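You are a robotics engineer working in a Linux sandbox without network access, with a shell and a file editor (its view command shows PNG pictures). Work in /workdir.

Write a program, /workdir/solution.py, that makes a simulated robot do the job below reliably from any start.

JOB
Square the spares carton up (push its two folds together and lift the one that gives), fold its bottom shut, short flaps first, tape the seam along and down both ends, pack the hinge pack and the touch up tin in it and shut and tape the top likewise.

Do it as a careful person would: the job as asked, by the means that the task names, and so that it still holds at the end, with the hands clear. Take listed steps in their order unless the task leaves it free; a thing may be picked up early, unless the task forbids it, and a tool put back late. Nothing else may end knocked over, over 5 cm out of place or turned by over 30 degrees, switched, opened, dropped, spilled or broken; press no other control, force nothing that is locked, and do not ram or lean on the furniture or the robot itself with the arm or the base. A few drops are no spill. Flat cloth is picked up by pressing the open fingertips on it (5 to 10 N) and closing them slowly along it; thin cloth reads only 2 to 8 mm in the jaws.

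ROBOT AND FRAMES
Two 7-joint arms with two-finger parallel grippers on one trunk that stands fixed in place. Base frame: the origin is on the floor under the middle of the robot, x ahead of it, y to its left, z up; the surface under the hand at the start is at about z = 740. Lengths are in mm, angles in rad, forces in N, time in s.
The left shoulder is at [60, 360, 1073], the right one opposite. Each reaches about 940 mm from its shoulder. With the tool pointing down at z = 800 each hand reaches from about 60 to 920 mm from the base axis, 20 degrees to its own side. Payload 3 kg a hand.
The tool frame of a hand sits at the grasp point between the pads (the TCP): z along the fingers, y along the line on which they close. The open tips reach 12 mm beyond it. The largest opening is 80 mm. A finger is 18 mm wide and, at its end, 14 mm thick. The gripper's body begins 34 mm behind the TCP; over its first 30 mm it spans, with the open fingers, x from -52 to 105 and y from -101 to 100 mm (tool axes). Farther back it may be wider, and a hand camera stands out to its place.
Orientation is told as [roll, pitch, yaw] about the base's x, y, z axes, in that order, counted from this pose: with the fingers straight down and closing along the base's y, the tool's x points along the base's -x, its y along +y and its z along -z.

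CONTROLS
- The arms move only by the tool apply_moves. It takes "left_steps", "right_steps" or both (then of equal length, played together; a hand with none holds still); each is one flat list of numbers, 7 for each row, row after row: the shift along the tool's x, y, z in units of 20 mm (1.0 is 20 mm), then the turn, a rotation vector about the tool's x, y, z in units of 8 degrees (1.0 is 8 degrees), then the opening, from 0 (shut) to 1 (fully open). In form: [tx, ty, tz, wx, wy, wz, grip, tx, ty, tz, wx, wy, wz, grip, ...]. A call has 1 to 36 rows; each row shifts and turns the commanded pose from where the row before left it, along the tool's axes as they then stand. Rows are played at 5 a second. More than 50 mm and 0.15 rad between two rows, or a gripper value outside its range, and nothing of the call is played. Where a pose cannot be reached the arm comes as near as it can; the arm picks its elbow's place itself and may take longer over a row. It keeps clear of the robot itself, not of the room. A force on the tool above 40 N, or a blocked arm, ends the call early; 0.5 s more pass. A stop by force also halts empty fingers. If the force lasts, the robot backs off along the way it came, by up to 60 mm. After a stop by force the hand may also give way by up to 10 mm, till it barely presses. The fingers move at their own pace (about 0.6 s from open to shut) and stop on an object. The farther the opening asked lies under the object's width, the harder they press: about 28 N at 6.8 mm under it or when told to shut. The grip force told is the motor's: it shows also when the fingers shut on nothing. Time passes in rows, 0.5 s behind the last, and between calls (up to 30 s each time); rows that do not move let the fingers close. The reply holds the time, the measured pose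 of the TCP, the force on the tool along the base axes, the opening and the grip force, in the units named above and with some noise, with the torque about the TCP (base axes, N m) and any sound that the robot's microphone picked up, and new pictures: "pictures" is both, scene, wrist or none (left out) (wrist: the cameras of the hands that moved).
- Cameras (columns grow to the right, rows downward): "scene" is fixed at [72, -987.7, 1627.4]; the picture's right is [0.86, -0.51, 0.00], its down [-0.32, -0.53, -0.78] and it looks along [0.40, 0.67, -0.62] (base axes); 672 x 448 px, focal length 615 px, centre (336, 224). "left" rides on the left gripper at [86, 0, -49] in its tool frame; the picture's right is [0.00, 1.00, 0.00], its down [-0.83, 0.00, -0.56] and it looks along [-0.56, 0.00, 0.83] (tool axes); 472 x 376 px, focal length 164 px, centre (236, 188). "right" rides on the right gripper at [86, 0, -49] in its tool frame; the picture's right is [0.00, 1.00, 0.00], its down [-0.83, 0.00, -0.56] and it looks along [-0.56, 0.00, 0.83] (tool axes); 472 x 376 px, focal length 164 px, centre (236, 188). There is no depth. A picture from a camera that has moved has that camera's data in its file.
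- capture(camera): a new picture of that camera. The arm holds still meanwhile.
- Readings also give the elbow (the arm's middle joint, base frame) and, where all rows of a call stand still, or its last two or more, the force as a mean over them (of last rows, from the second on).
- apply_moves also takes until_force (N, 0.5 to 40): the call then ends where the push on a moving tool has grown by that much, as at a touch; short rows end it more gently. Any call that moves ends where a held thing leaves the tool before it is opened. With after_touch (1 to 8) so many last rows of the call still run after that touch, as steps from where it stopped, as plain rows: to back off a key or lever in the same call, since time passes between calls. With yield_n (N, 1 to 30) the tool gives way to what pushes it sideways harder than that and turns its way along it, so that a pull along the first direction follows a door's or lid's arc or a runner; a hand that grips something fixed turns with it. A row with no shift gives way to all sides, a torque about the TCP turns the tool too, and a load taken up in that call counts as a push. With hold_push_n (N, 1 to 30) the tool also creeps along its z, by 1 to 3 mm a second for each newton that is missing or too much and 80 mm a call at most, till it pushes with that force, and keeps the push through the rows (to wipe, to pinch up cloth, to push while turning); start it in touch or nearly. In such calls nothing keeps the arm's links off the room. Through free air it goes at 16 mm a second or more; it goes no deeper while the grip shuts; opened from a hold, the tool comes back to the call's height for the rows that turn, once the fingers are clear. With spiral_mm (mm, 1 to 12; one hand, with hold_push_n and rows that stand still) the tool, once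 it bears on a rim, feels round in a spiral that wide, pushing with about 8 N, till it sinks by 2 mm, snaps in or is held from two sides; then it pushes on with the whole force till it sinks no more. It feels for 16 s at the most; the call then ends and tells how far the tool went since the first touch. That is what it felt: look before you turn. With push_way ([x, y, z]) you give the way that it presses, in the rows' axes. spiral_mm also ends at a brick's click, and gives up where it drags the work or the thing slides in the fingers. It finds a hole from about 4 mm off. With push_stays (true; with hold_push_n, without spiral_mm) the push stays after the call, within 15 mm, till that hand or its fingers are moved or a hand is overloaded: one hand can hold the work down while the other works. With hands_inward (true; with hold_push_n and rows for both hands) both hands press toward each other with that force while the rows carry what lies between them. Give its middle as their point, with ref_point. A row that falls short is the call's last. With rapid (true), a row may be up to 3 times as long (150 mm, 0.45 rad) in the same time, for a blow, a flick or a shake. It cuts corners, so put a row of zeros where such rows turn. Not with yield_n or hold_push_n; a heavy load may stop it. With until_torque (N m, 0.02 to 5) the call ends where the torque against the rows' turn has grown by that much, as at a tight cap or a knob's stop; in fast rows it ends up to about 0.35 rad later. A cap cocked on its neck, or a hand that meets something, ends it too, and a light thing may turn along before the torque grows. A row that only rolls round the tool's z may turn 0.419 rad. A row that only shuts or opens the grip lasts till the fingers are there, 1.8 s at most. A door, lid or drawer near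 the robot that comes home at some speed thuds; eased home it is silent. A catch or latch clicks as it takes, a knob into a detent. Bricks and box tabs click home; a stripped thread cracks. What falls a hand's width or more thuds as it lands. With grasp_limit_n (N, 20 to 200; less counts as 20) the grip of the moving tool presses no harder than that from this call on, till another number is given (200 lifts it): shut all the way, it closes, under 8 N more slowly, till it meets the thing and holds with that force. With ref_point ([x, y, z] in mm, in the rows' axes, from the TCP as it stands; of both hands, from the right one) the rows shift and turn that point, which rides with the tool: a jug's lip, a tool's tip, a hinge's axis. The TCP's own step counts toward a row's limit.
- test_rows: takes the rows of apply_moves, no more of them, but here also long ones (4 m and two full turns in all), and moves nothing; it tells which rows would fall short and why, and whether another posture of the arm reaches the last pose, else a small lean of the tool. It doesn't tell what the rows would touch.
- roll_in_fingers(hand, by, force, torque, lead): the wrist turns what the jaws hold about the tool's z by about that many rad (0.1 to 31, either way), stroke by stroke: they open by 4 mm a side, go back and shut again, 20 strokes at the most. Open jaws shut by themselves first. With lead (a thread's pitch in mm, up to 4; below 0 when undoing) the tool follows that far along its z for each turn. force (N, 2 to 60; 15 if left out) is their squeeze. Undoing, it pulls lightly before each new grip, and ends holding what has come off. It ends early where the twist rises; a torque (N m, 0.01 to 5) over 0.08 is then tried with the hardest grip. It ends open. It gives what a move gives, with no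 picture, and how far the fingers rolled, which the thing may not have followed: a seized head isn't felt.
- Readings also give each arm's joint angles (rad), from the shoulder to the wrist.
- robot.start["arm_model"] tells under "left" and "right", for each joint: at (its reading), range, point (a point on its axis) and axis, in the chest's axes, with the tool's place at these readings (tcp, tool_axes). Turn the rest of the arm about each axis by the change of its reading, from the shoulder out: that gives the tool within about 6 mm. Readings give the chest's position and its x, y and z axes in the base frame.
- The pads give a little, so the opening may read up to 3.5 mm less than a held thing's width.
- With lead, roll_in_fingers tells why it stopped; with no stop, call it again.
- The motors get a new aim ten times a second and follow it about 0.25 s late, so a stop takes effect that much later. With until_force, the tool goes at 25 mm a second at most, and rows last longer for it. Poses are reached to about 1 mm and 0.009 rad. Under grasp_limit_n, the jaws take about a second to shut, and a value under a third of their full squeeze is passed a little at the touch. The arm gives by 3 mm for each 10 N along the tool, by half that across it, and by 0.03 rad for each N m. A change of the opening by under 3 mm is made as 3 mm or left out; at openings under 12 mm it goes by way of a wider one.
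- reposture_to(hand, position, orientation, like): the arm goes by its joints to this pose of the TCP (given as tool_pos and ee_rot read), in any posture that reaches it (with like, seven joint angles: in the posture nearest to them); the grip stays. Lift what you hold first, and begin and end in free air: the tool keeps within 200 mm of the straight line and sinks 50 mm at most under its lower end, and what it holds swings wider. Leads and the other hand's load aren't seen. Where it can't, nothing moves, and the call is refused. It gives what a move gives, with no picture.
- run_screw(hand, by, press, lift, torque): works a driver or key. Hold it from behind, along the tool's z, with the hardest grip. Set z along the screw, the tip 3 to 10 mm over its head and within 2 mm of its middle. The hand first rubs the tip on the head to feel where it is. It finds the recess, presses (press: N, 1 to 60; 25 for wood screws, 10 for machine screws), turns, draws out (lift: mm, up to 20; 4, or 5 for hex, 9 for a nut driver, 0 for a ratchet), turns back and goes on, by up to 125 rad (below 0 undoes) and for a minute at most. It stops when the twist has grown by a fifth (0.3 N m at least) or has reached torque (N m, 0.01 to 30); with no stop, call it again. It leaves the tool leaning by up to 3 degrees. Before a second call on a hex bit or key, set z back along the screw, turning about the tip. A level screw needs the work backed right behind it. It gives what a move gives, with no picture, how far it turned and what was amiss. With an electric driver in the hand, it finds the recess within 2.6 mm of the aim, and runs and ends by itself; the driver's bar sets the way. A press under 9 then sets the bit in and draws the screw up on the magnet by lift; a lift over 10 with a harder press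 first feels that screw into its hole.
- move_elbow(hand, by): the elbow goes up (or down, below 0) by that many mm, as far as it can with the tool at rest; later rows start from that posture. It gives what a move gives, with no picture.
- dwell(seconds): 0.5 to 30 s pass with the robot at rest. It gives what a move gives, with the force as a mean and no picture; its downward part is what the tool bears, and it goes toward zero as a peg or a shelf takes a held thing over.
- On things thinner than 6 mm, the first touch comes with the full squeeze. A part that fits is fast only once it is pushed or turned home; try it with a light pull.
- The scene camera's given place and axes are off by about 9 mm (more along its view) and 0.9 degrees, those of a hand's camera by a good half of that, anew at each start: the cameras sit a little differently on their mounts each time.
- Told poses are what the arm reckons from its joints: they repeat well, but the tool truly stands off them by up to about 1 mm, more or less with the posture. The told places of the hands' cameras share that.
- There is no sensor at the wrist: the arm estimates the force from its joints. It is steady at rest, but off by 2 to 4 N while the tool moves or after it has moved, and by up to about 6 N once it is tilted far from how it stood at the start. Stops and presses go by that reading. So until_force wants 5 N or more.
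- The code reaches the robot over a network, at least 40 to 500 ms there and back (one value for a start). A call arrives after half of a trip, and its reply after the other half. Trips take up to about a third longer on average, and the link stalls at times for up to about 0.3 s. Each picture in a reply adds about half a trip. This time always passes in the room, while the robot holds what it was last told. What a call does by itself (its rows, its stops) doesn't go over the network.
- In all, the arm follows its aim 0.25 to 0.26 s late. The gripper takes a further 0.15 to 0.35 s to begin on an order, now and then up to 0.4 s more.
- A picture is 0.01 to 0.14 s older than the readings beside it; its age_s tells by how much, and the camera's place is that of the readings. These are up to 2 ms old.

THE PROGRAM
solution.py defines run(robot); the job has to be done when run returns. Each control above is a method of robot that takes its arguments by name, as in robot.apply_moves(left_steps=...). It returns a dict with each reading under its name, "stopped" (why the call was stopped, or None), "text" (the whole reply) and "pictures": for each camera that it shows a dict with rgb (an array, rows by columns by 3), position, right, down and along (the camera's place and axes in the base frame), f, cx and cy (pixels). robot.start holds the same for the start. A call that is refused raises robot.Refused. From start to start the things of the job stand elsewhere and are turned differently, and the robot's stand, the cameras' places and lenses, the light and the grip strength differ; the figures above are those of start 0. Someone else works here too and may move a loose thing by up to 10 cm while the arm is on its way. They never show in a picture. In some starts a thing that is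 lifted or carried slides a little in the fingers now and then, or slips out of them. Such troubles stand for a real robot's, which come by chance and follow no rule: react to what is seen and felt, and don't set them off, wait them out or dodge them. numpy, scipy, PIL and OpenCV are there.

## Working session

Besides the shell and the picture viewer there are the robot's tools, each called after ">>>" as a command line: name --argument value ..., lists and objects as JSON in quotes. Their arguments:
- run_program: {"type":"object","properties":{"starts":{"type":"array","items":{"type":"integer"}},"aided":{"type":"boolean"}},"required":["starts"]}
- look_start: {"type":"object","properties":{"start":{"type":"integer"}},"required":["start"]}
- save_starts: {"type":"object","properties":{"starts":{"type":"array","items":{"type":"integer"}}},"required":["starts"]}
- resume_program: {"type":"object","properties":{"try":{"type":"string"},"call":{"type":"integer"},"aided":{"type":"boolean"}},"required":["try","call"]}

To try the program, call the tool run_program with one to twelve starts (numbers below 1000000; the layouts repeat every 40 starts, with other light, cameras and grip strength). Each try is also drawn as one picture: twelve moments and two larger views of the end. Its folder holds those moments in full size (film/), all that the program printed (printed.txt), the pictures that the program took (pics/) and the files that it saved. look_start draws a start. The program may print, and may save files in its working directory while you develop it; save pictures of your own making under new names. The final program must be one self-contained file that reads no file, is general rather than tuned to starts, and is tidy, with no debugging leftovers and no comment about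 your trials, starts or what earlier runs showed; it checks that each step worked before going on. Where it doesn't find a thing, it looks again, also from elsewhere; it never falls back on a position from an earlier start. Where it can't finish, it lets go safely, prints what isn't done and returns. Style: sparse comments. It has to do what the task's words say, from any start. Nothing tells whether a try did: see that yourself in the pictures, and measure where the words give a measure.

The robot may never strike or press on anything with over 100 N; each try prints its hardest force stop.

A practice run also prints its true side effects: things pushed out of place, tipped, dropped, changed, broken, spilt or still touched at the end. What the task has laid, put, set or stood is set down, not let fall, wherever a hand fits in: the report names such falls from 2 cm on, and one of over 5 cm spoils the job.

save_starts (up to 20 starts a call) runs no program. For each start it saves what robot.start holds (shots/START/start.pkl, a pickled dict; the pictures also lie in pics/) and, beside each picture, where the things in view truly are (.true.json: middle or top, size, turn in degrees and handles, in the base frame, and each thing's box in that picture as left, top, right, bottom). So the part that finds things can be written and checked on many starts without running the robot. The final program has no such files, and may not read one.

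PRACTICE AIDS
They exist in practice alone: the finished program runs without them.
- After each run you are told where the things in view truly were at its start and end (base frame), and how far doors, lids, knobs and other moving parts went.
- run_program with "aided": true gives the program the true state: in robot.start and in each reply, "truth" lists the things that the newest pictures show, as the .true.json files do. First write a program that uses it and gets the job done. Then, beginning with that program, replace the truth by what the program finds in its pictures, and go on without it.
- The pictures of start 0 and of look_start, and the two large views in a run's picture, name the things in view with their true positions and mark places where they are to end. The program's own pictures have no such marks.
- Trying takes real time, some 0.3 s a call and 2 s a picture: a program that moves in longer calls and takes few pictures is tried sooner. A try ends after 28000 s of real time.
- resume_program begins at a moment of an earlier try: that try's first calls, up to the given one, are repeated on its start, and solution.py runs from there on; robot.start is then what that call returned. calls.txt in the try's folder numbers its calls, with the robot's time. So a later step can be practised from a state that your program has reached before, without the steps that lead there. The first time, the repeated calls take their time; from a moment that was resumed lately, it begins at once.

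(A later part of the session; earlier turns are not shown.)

```bash
cd /workdir; cat src/c_eyes.py src/d_arms.py
```

```text
# ---------------------------------------------------------------- seeing

FOUND, SURE = 0.5, 0.75


def sample(image, points):
    flat = points.reshape(-1, 2).astype(np.float32)
    rows = -(-len(flat) // 1024)
    grid = np.resize(flat, (rows, 1024, 2))
    values = cv2.remap(image, grid, None, cv2.INTER_LINEAR)
    return values.reshape(rows * 1024, -1)[:len(flat)].reshape(points.shape[:-1] + image.shape[2:])


def chroma(rgb):
    logs = np.log(cv2.GaussianBlur(rgb, (0, 0), 0.8) + 6)
    return logs[..., 0] - logs[..., 1], logs[..., 1] - logs[..., 2]


def fill(image, points, value):
    hull = cv2.convexHull(np.round(np.clip(points, -4000, 4000) * 16).astype(np.int32))
    cv2.fillConvexPoly(image, hull, value, shift=4)


class Camera:
    """What is learnt about one hand's camera: how it sits, and the table's tint in it."""

    SPREAD = {"dx": 3.0, "dy": 3.0, "dz": 5.0, "rx": 0.35, "ry": 0.35, "rz": 0.35}

    def __init__(self):
        self.dx = self.dy = self.dz = self.rx = self.ry = self.rz = 0.0
        self.tint = None


class View:
    def __init__(self, camera, picture, hand_solids):
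        self.camera, self.rgb = camera, picture["rgb"].astype(np.float32)
        self.place = vec(*picture["position"])
        self.axes = np.array([picture["right"], picture["down"], picture["along"]])
        self.focus, self.centre = picture["f"], vec(picture["cx"], picture["cy"]) - 0.5
        self.clear = np.zeros(self.rgb.shape[:2], np.float32)
        self.clear[2:-2, 2:-2] = 1
        for corners in hand_solids:
            fill(self.clear, self.project(corners), 0)

    def project(self, points):
        c = self.camera
        rx, ry, rz = np.radians([c.rx, c.ry, c.rz])
        local = ((points - self.place) @ self.axes.T - (c.dx, c.dy, c.dz)) @ [[1, -rz, ry], [rz, 1, -rx], [-ry, rx, 1]]
        return self.centre + self.focus * local[..., :2] / np.maximum(local[..., 2:], 1)

    def colours(self):
        a, b = (channel - tint for channel, tint in zip(chroma(self.rgb), self.camera.tint))
        a = np.where(self.rgb[..., 0] > 245, np.maximum(a, 0.35 * ramp(b, 0, 0.08)), a)
        warm = ramp(a, 0.12, 0.26)
        yellow = warm * ramp(b - a, 0.0, 0.12)
        purple = warm * ramp(b, -0.12, -0.24)
        table = ramp(np.hypot(a, 0.6 * b), 0.13, 0.06)
        card = warm * ramp(b, 0.0, 0.08) * ramp(b - a, 0.2, 0.08)
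        blue = ramp(b, -0.14, -0.28) * ramp(a, 0.25, 0.1)
        colours = {"table": table, "card": card, "blue": blue, "pack": np.maximum(yellow, purple),
                   "orange": ramp(a, 0.2, 0.4) * ramp(b, 0.12, 0.28),
                   "tin": (1 - table) * ramp(a, 0.34, 0.26) * ramp(b, 0.1, 0.02) * ramp(b, -0.35, -0.25)}
        return {name: share.astype(np.float32) for name, share in colours.items()}

    def outline(self, solids):
        """Points on the outline: (corner, next corner, fraction, outward normal, part) of each."""
        pixels = [self.project(corners) for _, corners in solids]
        starts = np.cumsum([0] + [len(p) for p in pixels])
        rings = [start + cv2.convexHull(p.astype(np.float32), returnPoints=False)[:, 0]
                 for start, p in zip(starts, pixels)]
        pixels = np.concatenate(pixels)
        first, second = np.concatenate(rings), np.concatenate([np.roll(ring, -1) for ring in rings])
        part = np.repeat(np.arange(len(rings)), [len(ring) for ring in rings])
        run = pixels[second] - pixels[first]
        length = np.linalg.norm(run, axis=1) + 1e-9
        normal = np.c_[run[:, 1], -run[:, 0]] / length[:, None]
        way = np.r_[0, np.cumsum(np.minimum(length, 400))]
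        edge, fraction = np.divmod(np.interp(np.arange(1, way[-1], 3), way, np.arange(len(way))), 1)
        edge = edge.astype(int)
        outside = pixels[first[edge]] + fraction[:, None] * run[edge] + 0.3 * normal[edge]
        keep = np.ones(len(edge), bool)
        colour = np.array([str(name) for name, _ in solids])
        hides = (colour[part[edge], None] == colour) | (colour == "None")
        for probe in (outside, outside + 2.5 * normal[edge]):
            beyond = probe @ normal.T - (normal * pixels[first]).sum(1)
            within = np.maximum.reduceat(beyond, np.searchsorted(part, np.arange(len(rings))), axis=1) < 0
            keep &= ~(within & hides).any(1)
        keep &= (colour[part[edge]] != "None") & (sample(self.clear, outside) > 0.99)
        edge = edge[keep]
        return first[edge], second[edge], fraction[keep, None], normal[edge], colour[part[edge]]

    def edges(self, points, normal, colour, reach):
        """How far along each normal the colour ends, and how plainly."""
        steps = np.arange(-reach - 3, reach + 4)
        lines = points[:, None] + steps[:, None] * normal[:, None]
        share = np.zeros(lines.shape[:2])
        for name in set(colour):
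            share[colour == name] = sample(self.colours[name], lines[colour == name])
        share = share - 0.5 * sample(self.colours["table"], lines)
        windows = np.lib.stride_tricks.sliding_window_view
        drop = windows(share, 7, axis=1) @ vec(1, 1, 1, 0, -1, -1, -1) / 4.5
        drop *= windows(sample(self.clear, lines), 7, axis=1).min(2)
        best = np.argmax(drop * (1 - 0.3 * np.abs(steps[3:-3]) / reach), axis=1)
        offset, plain = steps[3:-3][best], ramp(drop[np.arange(len(best)), best], 0.25, 0.6)
        fine = np.linspace(-2.5, 2.5, 11)
        rgb = sample(self.rgb, points[:, None] + (offset[:, None] + fine)[..., None] * normal[:, None])
        span = rgb[:, 0] - rgb[:, -1]
        inner = np.einsum("nkc,nc->nk", rgb - rgb[:, -1:], span) / ((span ** 2).sum(1)[:, None] + 1)
        return offset - 2.75 + 0.5 * np.clip(inner, 0, 1).sum(1), plain


def fit(things, figures, views, reaches=(14, 8, 4, 2, 2)):
    """Adjusts figures, as (owner, name, spread), till the outlines of things lie on those seen.

    Returns, for each thing, the share of its outline that was found in place.
    """
    def corners():
        return [np.concatenate([c for _, c in thing.solids()]) for thing in things]

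    def misfit(points):
        return np.concatenate([((view.project(points[k][i]) * (1 - s) + view.project(points[k][j]) * s - found)
                                * normal).sum(1) for k, view, i, j, s, normal, found in matches])

    def assign(values):
        for (owner, name, _), value in zip(figures, values):
            setattr(owner, name, float(value))

    prior = values = vec(*[getattr(owner, name) for owner, name, _ in figures])
    stiffness = np.diag([1 / spread ** 2 for _, _, spread in figures])
    for reach in reaches:
        matches, plain, labels, points = [], [], [], corners()
        for k, thing in enumerate(things):
            solids = thing.solids()
            for view in views:
                i, j, s, normal, colour = view.outline(solids)
                if len(i):
                    pixels = view.project(points[k][i]) * (1 - s) + view.project(points[k][j]) * s
                    offset, plainness = view.edges(pixels, normal, colour, reach)
                    matches.append((k, view, i, j, s, normal, pixels + offset[:, None] * normal))
                    plain.extend(plainness)
                    labels.extend(colour)
        if not matches:
            return [0.0] * len(things)
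        error, slopes = misfit(points), []
        for step, (owner, _, _) in zip(0.1 * np.eye(len(values)), figures):
            assign(values + step)
            slopes.append((misfit(corners() if owner in things else points) - error) / 0.1)
        slopes, plain, labels = map(np.array, (slopes, plain, labels))
        change, rest = np.zeros(len(values)), error
        for scale in (reach, reach / 2, reach / 3, reach / 3):
            weighted = slopes * plain / (1 + (rest / scale) ** 2) ** 2
            change = -np.linalg.solve(weighted @ slopes.T + stiffness, weighted @ error + stiffness @ (values - prior))
            rest = error + change @ slopes
        values = values + change
        assign(values)
    good = (np.abs(rest) < 1.5) & (plain > 0.3)
    return [min(good[labels == colour].sum() / (5 + (labels == colour).sum()) for colour, _ in thing.shape() if colour)
            for thing in things]


class Plan:
    """Maps of the table as seen from above; rows run along x, columns along y."""

    CELL = 5.0
    POINTS = np.dstack(np.meshgrid(np.arange(350, 1080, CELL), np.arange(-850, 700, CELL), [TABLE], indexing="ij"))

    def __init__(self, views):
        self.views = views

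    def share(self, colour, height):
        total, count = 0.0, 0.1
        for view in self.views:
            pixels = view.project(self.POINTS + height * Z)
            total, count = total + sample(view.colours[colour] * view.clear, pixels), count + sample(view.clear, pixels)
        return total / count

    @classmethod
    def cells(cls, points):
        return (points - cls.POINTS[0, 0])[..., 1::-1] / cls.CELL

    @classmethod
    def covered(cls, solids, margin=0.0):
        image = np.zeros(cls.POINTS.shape[:2], np.uint8)
        for corners in solids:
            fill(image, cls.cells(corners), 1)
        return cls.room(image == 0) <= margin

    @classmethod
    def room(cls, free):
        """Distance to the nearest place that is not free; below zero inside of such places."""
        inside, outside = (cv2.distanceTransform(m.astype(np.uint8), cv2.DIST_L2, 5) for m in (free, ~free))
        return np.clip(inside - outside, -200, 200) * cls.CELL

    @classmethod
    def stamp(cls, solids, yaw=0.0):
        image = np.zeros((101, 101), np.uint8)
        for corners in solids:
            fill(image, (corners @ rot(Z, yaw).T)[:, 1::-1] / cls.CELL + 50, 1)
        return image

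    @classmethod
    def distance(cls, place):
        return np.linalg.norm((cls.POINTS - place)[..., :2], axis=2)

    def likely_places(self, thing, count=4):
        parts = [part for part in thing.shape() if part[0]]
        if len({colour for colour, _ in parts}) == 1:
            parts = [(parts[0][0], np.concatenate([corners for _, corners in parts]))]
        yaws = np.arange(0, thing.period, 7.5)
        scores = np.zeros((len(yaws),) + self.POINTS.shape[:2])
        for colour, corners in parts:
            height = 0.9 * corners[:, 2].max()
            own = self.share(colour, height)
            around = self.share("table", height) - own
            for score, yaw in zip(scores, yaws):
                foot = self.stamp([corners], yaw)
                rim = cv2.dilate(foot, np.ones((9, 9))) - foot
                score += cv2.filter2D(own, -1, foot / foot.sum()) + cv2.filter2D(around, -1, rim / rim.sum()) / 2
        for turned in itertools.islice(itertools.cycle((25, 360)), 2 * count):
            turn, row, column = np.unravel_index(np.argmax(scores), scores.shape)
            place = self.POINTS[row, column]
            yield {"x": place[0], "y": place[1], "yaw": thing.yaw + wrap(yaws[turn] - thing.yaw, thing.period)}
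            alike = np.abs(wrap(yaws - yaws[turn], thing.period)) < turned
            scores[alike[:, None, None] & (self.distance(place) < 40)] = -1


def pose_figures(thing, **others):
    return [(thing, name, spread) for name, spread in {"x": 50, "y": 50, "yaw": 20, **others}.items()]


def locate(thing, views, guesses=(), **others):
    """Fits the thing as it is expected, else as in the guesses, else wherever it might be. Returns how well it fits."""
    before, results = dict(vars(thing)), []

    def elsewhere():
        for guess in ({}, *guesses):
            vars(thing).update({**before, **guess})
            yield from [{**guess, **place} for place in Plan(views).likely_places(thing)]

    for trials in ([{}], guesses, elsewhere()):
        for trial in trials:
            vars(thing).update({**before, **trial})
            results.append((fit([thing], pose_figures(thing, **others), views)[0], dict(vars(thing))))
        quality, found = max(results, key=lambda result: result[0])
        if quality >= SURE:
            break
    vars(thing).update(found if quality >= FOUND else before)
    return quality


def learn_tint(camera, views):
    spots = block(np.arange(480, 900, 8), np.arange(-500, 500, 8), [TABLE])
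    tints = []
    for view in views:
        pixels = view.project(spots)
        tints.append(sample(np.dstack(chroma(view.rgb)), pixels)[sample(view.clear, pixels) > 0.99])
    tints = np.concatenate(tints)
    camera.tint = np.median(tints[tints[:, 0] < np.median(tints[:, 0])], axis=0)
    for _ in range(3):
        camera.tint = np.median(tints[np.linalg.norm(tints - camera.tint, axis=1) < 0.08], axis=0)


def slots_show(carton, views):
    """How dark the flat carton is where the slots between its upper flaps should be."""
    spots = np.array([[carton.at(-30 + aside, end * out, 11) for aside in (-14, -2, 0, 2, 14)]
                      for end in (1, -1) for out in range(56, 110, 6)])
    total = 0.0
    for view in views:
        pixels = view.project(spots)
        light = sample(view.rgb, pixels).sum(2) + 1
        dip = 1 - light[:, 1:4].min(1) / light[:, [0, 4]].min(1)
        total += dip @ (sample(view.clear * view.colours["card"], pixels)[:, [0, 4]].min(1))
    return total


# ---------------------------------------------------------------- moving

SHOULDERS = {"left": vec(60, 360, 1073), "right": vec(60, -360, 1073)}
REACH = 780


def pointing_down(yaw):
    return rot(Z, yaw) @ DOWN


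def inward(tilt):
    """A hand on the +y side, its fingers leaning from straight down toward -y, its camera on the outside."""
    return rot(X, -tilt) @ pointing_down(-90)


def tip_at(point, axes, opening, tip=(0, 0, 0)):
    """The waypoint that brings tip, given in the tool's frame, to point."""
    return point - axes @ vec(*tip), axes, opening


def placed(origin, yaw, waypoint):
    point, axes, opening = waypoint
    return origin + rot(Z, yaw) @ point, rot(Z, yaw) @ axes, opening


def within_reach(hand, point):
    """The nearest point that a hand which points down gets to."""
    outward = (point - SHOULDERS[hand]) * (1, 1, 0)
    return point - outward * max(0, 1 - REACH / np.linalg.norm(outward))


class Arms:
    """Moves the hands through waypoints, each a position, the tool's axes and an opening."""

    def __init__(self, robot):
        self.robot, self.reply = robot, robot.start
        self.aim = {hand: (*self.pose(hand), 1.0) for hand in HANDS}
        self.heard, self.trail = [], []

    def pose(self, hand):
        axes = Rotation.from_euler("xyz", self.reply[hand + "_ee_rot"]).as_matrix() @ DOWN
        return vec(*self.reply[hand + "_tool_pos"]), axes

    def force(self, hand):
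        return vec(*self.reply[hand + "_wrist_force"])

    def width(self, hand):
        return self.reply[hand + "_gripper_width"]

    def solids(self, hand):
        point, axes = self.pose(hand)
        half = self.width(hand) / 2
        finger = np.r_[block((-12, 12), (half - 5, half + 18), [15]), block((-14, 14), (half + 8, half + 50), [-34])]
        body = block((-30, 26), (-101, 101), (-80, -31))
        return [corners @ axes.T + point for corners in (finger, finger * (1, -1, 1), body)]

    def rows(self, paths, step, turn):
        aim = dict(self.aim)
        for waypoints in zip(*paths.values()):
            goals = dict(zip(paths, waypoints))
            shift = {hand: goals[hand][0] - aim[hand][0] for hand in goals}
            spin = {hand: Rotation.from_matrix(aim[hand][1].T @ goals[hand][1]).as_rotvec() for hand in goals}
            count = int(max(max(np.linalg.norm(shift[hand]) / step, np.degrees(np.linalg.norm(spin[hand])) / turn)
                            for hand in goals) - 1e-6) + 1
            for _ in range(count):
                row = {}
                for hand, (_, _, opening) in goals.items():
                    point, axes, _ = aim[hand]
                    row[hand] = [*(axes.T @ shift[hand] / count / 20), *(np.degrees(spin[hand]) / count / 8), opening]
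                    turned = axes @ Rotation.from_rotvec(spin[hand] / count).as_matrix()
                    aim[hand] = point + shift[hand] / count, turned, opening
                yield row, dict(aim)

    def settle(self, hands):
        self.aim = {**self.aim, **{hand: (*self.pose(hand), self.aim[hand][2]) for hand in hands}}

    def move(self, left=None, right=None, step=40.0, turn=7.5, pictures="none", **options):
        """Returns False if it ended at a touch that was asked for."""
        paths = {hand: path for hand, path in zip(HANDS, (left, right)) if path}
        rows = list(self.rows(paths, step, turn))
        while rows:
            steps = {hand + "_steps": [float(value) for row, _ in rows[:36] for value in row[hand]] for hand in paths}
            self.reply = self.robot.apply_moves(**steps, **options, pictures="none" if rows[36:] else pictures)
            self.heard += re.findall(r"\w+", " ".join(re.findall(r"heard: (.*)", self.reply["text"])))
            stop = self.reply["stopped"] or ""
            played = min(len(rows), 36, *map(int, re.findall(r"row (\d+)", stop)))
            self.trail += [self.aim] + [aim for _, aim in rows[:played - 1]]
            self.aim, ahead, rows = rows[played - 1][1], rows[played - 1:], rows[played:]
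            short = max(np.linalg.norm(self.pose(hand)[0] - self.aim[hand][0]) for hand in paths)
            if not stop and not ("out of reach" in self.reply["text"] and short > 12):
                continue
            self.settle(paths)
            if "as much as was asked" in stop:
                return False
            if "left the tool" not in stop:
                raise Blocked(stop or "a pose was out of reach")
            if any(self.aim[hand][2] == 0 for hand in HANDS if hand + " hand" in stop):
                raise Trouble("it slipped out of the fingers")
            rows = list(self.rows({hand: [aim[hand] for _, aim in ahead] for hand in paths}, 40, 7.5))
        return True

    def retrace(self):
        """Goes back the way the hands came, which also undoes a grasp."""
        trail = self.trail[::-1]
        self.move(**{hand: [aim[hand] for aim in trail] for hand in HANDS})

    def look_from(self, **waypoints):
        self.move(**{hand: [waypoint] * 2 for hand, waypoint in waypoints.items()}, pictures="wrist")
        self.settle(waypoints)
        return {hand: self.reply["pictures"][hand] for hand in waypoints}

    def shift(self, step=40.0, **moves):
        shifts = {hand: moves.pop(hand) for hand in HANDS if hand in moves}
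        paths = {hand: [(self.aim[hand][0] + by, *self.aim[hand][1:])] for hand, by in shifts.items()}
        return self.move(step=step, **paths, **moves)

    def grip(self, hand, opening, **options):
        self.move(**{hand: [(*self.aim[hand][:2], opening)]}, **options)

    def opposed(self, origin, yaw, path, **options):
        """The left hand follows path about origin, the right hand the same path half a turn round."""
        return self.move(left=[placed(origin, yaw, waypoint) for waypoint in path],
                         right=[placed(origin, yaw + 180, waypoint) for waypoint in path], **options)
```

```bash
cd /workdir; cat src/e_site.py; cat -n src/f_job.py | sed -n 1,270p
```

```text
# ---------------------------------------------------------------- room on the table

class Site:
    """Chooses where the carton is turned, squared and worked on, and where the contents wait."""

    FRONT = 510
    FINGERS = [block((-12, 12), (-58, 58), [0])]
    BODY = [block((-31, 31), (-101, 101), [0]), block((-109, 52), (-20, 20), [0])]

    def __init__(self, views, carton, gun, contents):
        plan = Plan(views)
        solid = (plan.share("table", 2) < 0.3) & (plan.share("table", 12) < 0.3)
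        solid &= ~Plan.covered([c for thing in (carton, *contents) for _, c in thing.solids()], 12)
        solid = cv2.morphologyEx(solid.astype(np.uint8), cv2.MORPH_OPEN, np.ones((3, 3), np.uint8)) > 0
        self.bare = ~solid & ~Plan.covered([corners for _, corners in gun.solids()])
        self.standing = ~self.bare & (Plan.POINTS[..., 0] > self.FRONT)
        self.tall = self.standing & (plan.share("table", 62) < 0.3)

        gun_side = max(corners[:, 1].max() for _, corners in gun.solids())
        self.bench = vec(595, max(-35, gun_side + 245), TABLE)
        self.squaring = vec(630, max(-100, gun_side + 295), TABLE)

        flat = block((-170, 170), (-118, 118), [0])
        turning = [flat @ rot(Z, -90 + share * wrap(carton.yaw + 90)).T for share in np.linspace(1, 0, 25)]
        sweep = cv2.dilate(Plan.stamp(turning), np.ones((7, 7), np.uint8)).astype(np.float32)
        cost = 20 * cv2.filter2D(self.standing.astype(np.float32), -1, sweep) + 1000 * (Plan.POINTS[..., 0] < 550)
        cost += Plan.distance(carton.at()) + 1.1 * Plan.distance(self.squaring)
        self.pivot = Plan.POINTS[np.unravel_index(np.argmin(cost), cost.shape)]

        ways = [np.r_[turning[0] + carton.at(), turning[0] + self.pivot],
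                np.r_[turning[-1] + self.pivot, turning[-1] + self.squaring]]
        self.needed = Plan.covered(ways + [corners + self.pivot for corners in turning], 15) | Plan.covered([
            self.squaring + block((-125, 125), (-250, 250), [0]), self.squaring + block((-40, 40), (-325, 325), [0]),
            self.bench + block((-300, 195), (-200, 200), [0]), self.bench + block((-55, 95), (-250, 250), [0])])

    def hand_room(self, yaw, neighbour):
        """How far a hand that points down at this yaw stays from other things, for each place."""
        low = self.standing | Plan.covered([corners for _, corners in neighbour.solids()])
        return np.minimum(cv2.erode(Plan.room(~low), Plan.stamp(self.FINGERS, yaw)),
                          cv2.erode(Plan.room(~self.tall), Plan.stamp(self.BODY, yaw)))

    def best_yaw(self, thing, yaws, neighbour):
        column, row = np.round(Plan.cells(thing.at())).astype(int)
        return max(yaws, key=lambda yaw: min(self.hand_room(yaw, neighbour)[row, column], 20) - abs(yaw + 70) / 20)

    def in_the_way(self, thing):
        return (self.needed & Plan.covered([corners for _, corners in thing.solids()])).any()

    def waiting_place(self, thing, neighbour):
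        """Where to set the thing aside, and the yaw of the hand there."""
        other = Plan.covered([corners for _, corners in neighbour.solids()], 20)
        room = Plan.room(self.bare & ~self.needed & ~other)
        options = []
        for yaw in (-135, -90, -45, 0):
            own = cv2.erode(room, Plan.stamp([corners for _, corners in thing.shape()], yaw + 90))
            merit = np.minimum(np.minimum(own, self.hand_room(yaw, neighbour)), 22) - Plan.distance(thing.at()) / 40
            merit[(Plan.distance(SHOULDERS["left"]) > REACH) | (Plan.POINTS[..., 1] < self.bench[1])] = -np.inf
            cell = np.unravel_index(np.argmax(merit), merit.shape)
            options.append((merit[cell], yaw, Plan.POINTS[cell]))
        _, yaw, place = max(options, key=lambda option: option[0])
        return place, yaw


     1	# ---------------------------------------------------------------- the job
     2	
     3	LEADING_EDGE = (-9, 0, 12)
     4	TRAILING_EDGE = (9, 0, 12)
     5	GENTLE = 20
     6	ROLLER = vec(235, -33.5, 29)
     7	
     8	
     9	class Worker:
    10	    """Looks for the things, and picks them up and puts them down."""
    11	
    12	    SURVEY = ((560, 420, 1080, 0), (520, 180, 1050, 0), (600, 130, 1080, 90), (700, 200, 1020, 160), (650, 380, 1060, 90))
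    13	
    14	    def __init__(self, robot):
    15	        self.arms = Arms(robot)
    16	        self.cameras = {hand: Camera() for hand in HANDS}
    17	        self.carton, self.pack, self.tin, self.gun = Carton(), hinge_pack(), touch_up_tin(), tape_gun()
    18	        self.site = None
    19	
    20	    def views(self):
    21	        pictures = self.arms.reply["pictures"]
    22	        return [View(self.cameras[hand], pictures[hand], self.arms.solids(hand)) for hand in HANDS if hand in pictures]
    23	
    24	    def survey(self):
    25	        views = []
    26	        for x, y, z, yaw in self.SURVEY:
    27	            self.arms.move(left=[(vec(x, y, z), pointing_down(-yaw), 1)] * 2,
    28	                           right=[(vec(x, -y, z), pointing_down(yaw), 1)] * 2, pictures="wrist")
    29	            views += self.views()
    30	        mounts = []
    31	        for camera in self.cameras.values():
    32	            learn_tint(camera, [view for view in views if view.camera is camera])
    33	            mounts += [(camera, name, spread) for name, spread in Camera.SPREAD.items()]
    34	        carton = self.carton
    35	        vars(carton).update(next(Plan(views).likely_places(carton)))
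    36	        if fit([carton], pose_figures(carton) + mounts, views)[0] < FOUND:
    37	            raise Trouble("the flat carton was not found")
    38	        as_found = slots_show(carton, views)
    39	        carton.yaw += 180
    40	        if slots_show(carton, views) < as_found:
    41	            carton.yaw -= 180
    42	        fit([carton], pose_figures(carton) + mounts, views)
    43	        things = [carton, self.pack, self.tin, self.gun]
    44	        for thing in things[1:]:
    45	            if locate(thing, views) < FOUND:
    46	                raise Trouble(f"the {thing.name} was not found")
    47	        fit(things, [figure for thing in things for figure in pose_figures(thing)] + mounts, views, (3, 2, 2))
    48	        self.site = Site(views, carton, self.gun, (self.pack, self.tin))
    49	
    50	    def see_carton(self, guesses=({},), **others):
    51	        """Takes both hands above the carton and fits it."""
    52	        height = max(corners[:, 2].max() for _, corners in self.carton.solids()) - TABLE
    53	        above = self.carton.at(z=240 + 0.45 * height)
    54	        for aside, apart, yaw in ((vec(0, 0, 0), 125, 0), (vec(-70, 0, 30), 170, 30), (vec(20, 0, 60), 230, -20)):
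    55	            paths = {hand: [(within_reach(hand, above + aside + side * apart * Y), pointing_down(side * (yaw - 90)), 1)] * 2
    56	                     for hand, side in zip(HANDS, (1, -1))}
    57	            self.arms.move(**paths, pictures="wrist")
    58	            if locate(self.carton, self.views(), guesses, **others) >= FOUND:
    59	                return self.carton
    60	        raise Trouble("the carton was not found")
    61	
    62	    def resting(self, hand):
    63	        side = 1 if hand == "left" else -1
    64	        return self.site.bench + vec(-35, 300 * side, 320), pointing_down(-90 * side), 1
    65	
    66	    def hover(self, hand, thing, grasp):
    67	        """Follows the thing till it is seen to lie under the hand; grasp() gives the pose to take it in."""
    68	        misses = iter((vec(-40, 0, 110), vec(20, 70, 130), vec(20, -70, 130)))
    69	        aside = vec(0, 0, 0)
    70	        for _ in range(8):
    71	            point, axes = grasp()
    72	            self.arms.move(**{hand: [(point + aside + 130 * Z, axes, 1)] * 2}, pictures="wrist")
    73	            if locate(thing, self.views()) < FOUND:
    74	                aside = next(misses, aside)
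    75	            elif aside.any() or np.linalg.norm(grasp()[0] - point) > 12:
    76	                aside = vec(0, 0, 0)
    77	            else:
    78	                return grasp()
    79	        raise Trouble(f"the {thing.name} was not found")
    80	
    81	    def grasp_of(self, thing):
    82	        if thing is self.pack:
    83	            return thing.at(z=39), pointing_down(wrap(thing.yaw - 20, 180) - 70)
    84	        return thing.at(z=52), pointing_down(self.site.best_yaw(thing, range(-160, 21, 15), self.pack))
    85	
    86	    def check_held(self, hand, thing, width):
    87	        if abs(self.arms.width(hand) - width) > 4:
    88	            raise Trouble(f"the {thing.name} is not in the hand")
    89	
    90	    def pick(self, thing):
    91	        """Lifts the pack or the tin with the left hand; returns how far it reaches below the grasp point."""
    92	        arms, width = self.arms, np.ptp(thing.shape()[0][1][:, 0])
    93	        point, axes = self.grasp_of(thing)
    94	        arms.move(left=[(within_reach("left", vec(*point[:2], arms.aim["left"][0][2])), axes, 1)], right=[self.resting("right")])
    95	        point, axes = self.hover("left", thing, lambda: self.grasp_of(thing))
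    96	        arms.move(left=[(point + 40 * Z, axes, 1)], step=25)
    97	        if not arms.move(left=[(point, axes, 1)], step=5, until_force=10):
    98	            raise Trouble(f"something is in the way of the {thing.name}")
    99	        arms.grip("left", 0, grasp_limit_n=GENTLE)
   100	        self.check_held("left", thing, width)
   101	        arms.shift(left=15 * Z, step=4)
   102	        self.check_held("left", thing, width)
   103	        return point[2] - TABLE
   104	
   105	    def set_aside(self, thing):
   106	        arms = self.arms
   107	        neighbour = self.pack if thing is self.tin else self.tin
   108	        below = self.pick(thing)
   109	        place, yaw = self.site.waiting_place(thing, neighbour)
   110	        arms.shift(left=55 * Z, step=15)
   111	        arms.move(left=[(place + (below + up) * Z, pointing_down(yaw), 0) for up in (70, 15)], step=20)
   112	        arms.shift(left=-15 * Z, step=2, until_force=6)
   113	        arms.grip("left", 1)
   114	        thing.x, thing.y, thing.yaw = place[0], place[1], yaw + 90
   115	        self.hover("left", thing, lambda: self.grasp_of(thing))
   116	
   117	
   118	class Job(Worker):
   119	    def slide_flat(self):
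   120	        """Presses on the flat carton and slides it toward where it can be squared."""
   121	        carton = self.carton
   122	        turn = wrap(-90 - carton.yaw)
   123	        shift = (self.site.pivot if abs(turn) > 8 else self.site.squaring) - carton.at()
   124	        turn = np.clip(turn, -70, 70) if np.linalg.norm(shift) < 30 else 0
   125	
   126	        def pressing(hand, share, height, out=95):
   127	            yaw = (share - 0.5) * turn + 180 * (hand == "right")
   128	            return placed(carton.at(z=height) + share * shift, yaw, (out * Y, inward(0), 0.6))
   129	
   130	        able = [hand for hand in HANDS if np.allclose(within_reach(hand, pressing(hand, 0, 0)[0]), pressing(hand, 0, 0)[0])]
   131	        hands, out = (HANDS, 95) if len(able) == 2 else (["left" if carton.y > 0 else "right"], 0)
   132	
   133	        def go(stages, step):
   134	            self.arms.move(**{hand: [pressing(hand, *stage, out) if hand in hands else self.resting(hand) for stage in stages]
   135	                              for hand in HANDS}, step=step)
   136	
   137	        go([(0, 100), (0, 40)], 40)
   138	        go([(0, 20)], 5)
   139	        go([(share, 20) for share in np.linspace(0.1, 1, 10)], 8)
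   140	        go([(1, 60)], 15)
   141	        carton.x, carton.y, carton.yaw = carton.x + shift[0], carton.y + shift[1], carton.yaw + turn
   142	
   143	    def square(self):
   144	        """Pushes the folds together, lifts the right one and takes it past upright, as the card springs back."""
   145	        arms, carton = self.arms, self.carton
   146	        origin, yaw = carton.at(-170), carton.yaw + 90
   147	
   148	        def folds(*stages):
   149	            return {"left": [placed(origin, yaw, tip_at(left, inward(tilt), 0.3, LEADING_EDGE))
   150	                             for left, tilt, _ in stages],
   151	                    "right": [placed(origin, yaw, tip_at(right, rot(Z, 180) @ inward(8), 0.3, LEADING_EDGE))
   152	                              for _, _, right in stages]}
   153	
   154	        def flat(squeeze, left_up=0, right_up=0):
   155	            return vec(0, -squeeze, 3 + left_up), 8, vec(0, squeeze - 340, 9 + right_up)
   156	
   157	        def opened(corner):
   158	            tilt, squeeze = np.clip(corner - 50, 8, 32), np.interp(corner, (22, 35, 50), (6, 3, 2))
   159	            return (vec(0, -squeeze, 3.5 + max(0, 18 * sin(tilt) - 2.5)), tilt,
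   160	                    vec(0, squeeze - 200 - 140 * cos(corner), 3.5 + 140 * sin(corner)))
   161	
   162	        arms.move(**folds(flat(-10, 90, 90), flat(-10, 15, 15)))
   163	        for squeeze in (9.5, 12, 14.5):
   164	            arms.move(**folds(flat(-10), flat(-5)), step=5)
   165	            idle = arms.force("left") - arms.force("right")
   166	            arms.move(**folds(flat(squeeze)), step=2)
   167	            arms.move(**folds(flat(squeeze, 0, 12)), step=3)
   168	            if (arms.force("left") - arms.force("right") - idle)[1] > 14:
   169	                break
   170	            arms.move(**folds(flat(-10, 0, 15)), step=6)
   171	        else:
   172	            raise Trouble("the fold does not lift")
   173	        arms.shift(right=vec(0, 2, 24), step=3)
   174	        point, axes = arms.pose("left")
   175	        origin[1] = (point + axes @ LEADING_EDGE)[1]
   176	        arms.move(**folds(*map(opened, (22, 26, *range(30, 111, 5), 105, 100, 95, 90))), step=6)
   177	        arms.shift(right=vec(0, -15, 15), step=3)
   178	        arms.shift(left=vec(0, 30, 80), right=vec(0, -60, 20), step=10)
   179	        arms.shift(left=vec(0, 0, 100), right=vec(0, 0, 50))
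   180	        carton.corner = 80
   181	        carton.x, carton.y, _ = origin + rot(Z, yaw) @ vec(0, -112, 0)
   182	
   183	    def tip_up(self, flap, depth):
   184	        """Pinches the level upper flap at flap and stands the carton up over its far edge, on the bench."""
   185	        arms, carton = self.arms, self.carton
   186	        askew = wrap(carton.yaw, 90)
   187	        ahead = rot(Z, askew) @ X
   188	        edge = carton.at() + ahead * max(((corners - carton.at()) @ ahead).max() for _, corners in carton.solids())
   189	        level = rot(Y, -90) @ inward(0)
   190	        offset = rot(Z, -askew) @ (flap - edge)
   191	
   192	        def rolled(angle):
   193	            pivot = edge + (self.site.bench - depth / 2 * X - edge) * angle / 90 + min(angle, 90 - angle, 6) * Z
   194	            return placed(pivot, askew * (1 - angle / 90), (rot(Y, angle) @ offset, rot(Y, angle) @ level, 0))
   195	
   196	        arms.move(left=[(flap + vec(-70, 20, 80), inward(0), 0.7)], right=[self.resting("right")])
   197	        arms.move(left=[placed(flap, askew, (-55 * X, level, 0.7))])
   198	        arms.shift(left=55 * ahead, step=14)
   199	        arms.grip("left", 0, grasp_limit_n=GENTLE)
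   200	        if arms.width("left") < 1.5:
   201	            raise Trouble("the flap is not in the hand")
   202	        arms.move(left=[rolled(angle) for angle in range(5, 91, 5)])
   203	        arms.grip("left", 0.5)
   204	        arms.shift(left=60 * Z)
   205	        carton.x, carton.y, _ = self.site.bench
   206	        carton.yaw -= askew
   207	
   208	    def stand_on_top_flaps(self):
   209	        carton = self.carton
   210	        self.tip_up(carton.at(70 * cos(carton.corner), -102, 5.25 + 140 * sin(carton.corner)), 145)
   211	        carton.rest = "top"
   212	
   213	    def rim(self):
   214	        """The middle of the upper short creases, and the turn that takes the base's y along the seam."""
   215	        return self.carton.middle() + Carton.SHORT_HINGE * Z, wrap(self.carton.yaw + 90, 180)
   216	
   217	    def fold_short_flaps(self, end):
   218	        def finger(out, up, tilt=77):
   219	            return tip_at(vec(0, out, up), inward(tilt), 0.6, TRAILING_EDGE)
   220	
   221	        def folding(angle, radius):
   222	            return finger(101.75 - radius * sin(angle) + 2 * cos(angle), radius * cos(angle) + 2 * sin(angle))
   223	
   224	        arms, rim = self.arms, self.rim()
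   225	        arms.opposed(*rim, [finger(150, 120, 20), finger(125, 45)])
   226	        arms.opposed(*rim, [folding(*stage) for stage in ((-8, 42), (10, 42), (30, 42), (50, 40), (70, 38), (90, 36))], step=6)
   227	        arms.opposed(*rim, [finger(66, 20), finger(72, 50), finger(125, 60)], step=10)
   228	        arms.opposed(*rim, [finger(150, 120, 20)])
   229	        vars(self.carton).update({"corner": 89, end + "_short": 45})
   230	
   231	    def fold_long_flaps(self, end):
   232	        """One finger of each hand holds a short flap down while the other draws a long flap in over it."""
   233	        def inner(out, up, roll=0, opening=1.0, tilt=77, aside=0):
   234	            return tip_at(vec(aside, out, up), inward(tilt) @ rot(Z, roll), opening, (9, -40 * opening - 14, 12))
   235	
   236	        arms, rim = self.arms, self.rim()
   237	        arms.opposed(*rim, [inner(150, 120, tilt=20), inner(125, 55, aside=8)])
   238	        arms.opposed(*rim, [inner(77, 45, aside=8), inner(77, 30), inner(70, 14), inner(67, -2), inner(67, -2, 20)], step=6)
   239	        closing = np.linspace(1, 0.2, 21)
   240	        arms.opposed(*rim, [inner(67, -2, np.interp(o, (0.6, 0.75, 0.9, 1), (45, 42, 35, 20)), o) for o in closing], step=1.5)
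   241	        arms.opposed(*rim, [inner(67, -2, 45, o) for o in np.linspace(0.25, 0.8, 9)], step=1.5)
   242	        arms.opposed(*rim, [inner(67, 20, 45, 0.8), inner(125, 25, 45, 0.8)], step=7)
   243	        arms.opposed(*rim, [inner(150, 120, tilt=20, aside=-50)])
   244	        vars(self.carton).update({"corner": 90, end + "_short": 88, end + "_long": 33, "long_skew": 0})
   245	
   246	    def crease_long_flaps(self, end):
   247	        def outer(out, aside, up, roll, tilt=77):
   248	            return tip_at(vec(aside, out, up), inward(tilt) @ rot(Z, roll), 1, (9, 40, 12))
   249	
   250	        arms, rim = self.arms, self.rim()
   251	        arms.opposed(*rim, [outer(150, 48, 120, 0, 20), outer(125, 48, 75, -25)])
   252	        arms.opposed(*rim, [outer(72, 48, 75, -25)], step=15)
   253	        arms.opposed(*rim, [outer(72, 46, 40, -25), outer(72, 42, 22, -20), outer(72, 40, 4, 0)], step=5)
   254	        arms.opposed(*rim, [outer(72, 40, 80, 0)], step=8)
   255	        arms.opposed(*rim, [outer(150, 40, 120, 0, 20)])
   256	        vars(self.carton).update({end + "_long": 42, "long_skew": 0})
   257	        self.creased.append(end)
   258	
   259	    def turn_seam_ahead(self):
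   260	        """Holds the carton between the hands by its ends and turns it till the seam points at the robot."""
   261	        arms, carton = self.arms, self.carton
   262	        start, askew = self.rim()
   263	        start = start - 30 * Z
   264	        finish = vec(*self.site.bench[:2], start[2])
   265	        quarter = 90 if finish[1] < 0 else -90
   266	
   267	        def ends(*stages):
   268	            return {hand: [placed(start + (finish - start) * min(1, 4 * share), askew + (quarter - askew) * share + half_turn,
   269	                                  tip_at(vec(0, out, up), inward(15), 0.9, LEADING_EDGE)) for share, out, up in stages]
   270	                    for hand, half_turn in zip(HANDS, (0, 180))}
```

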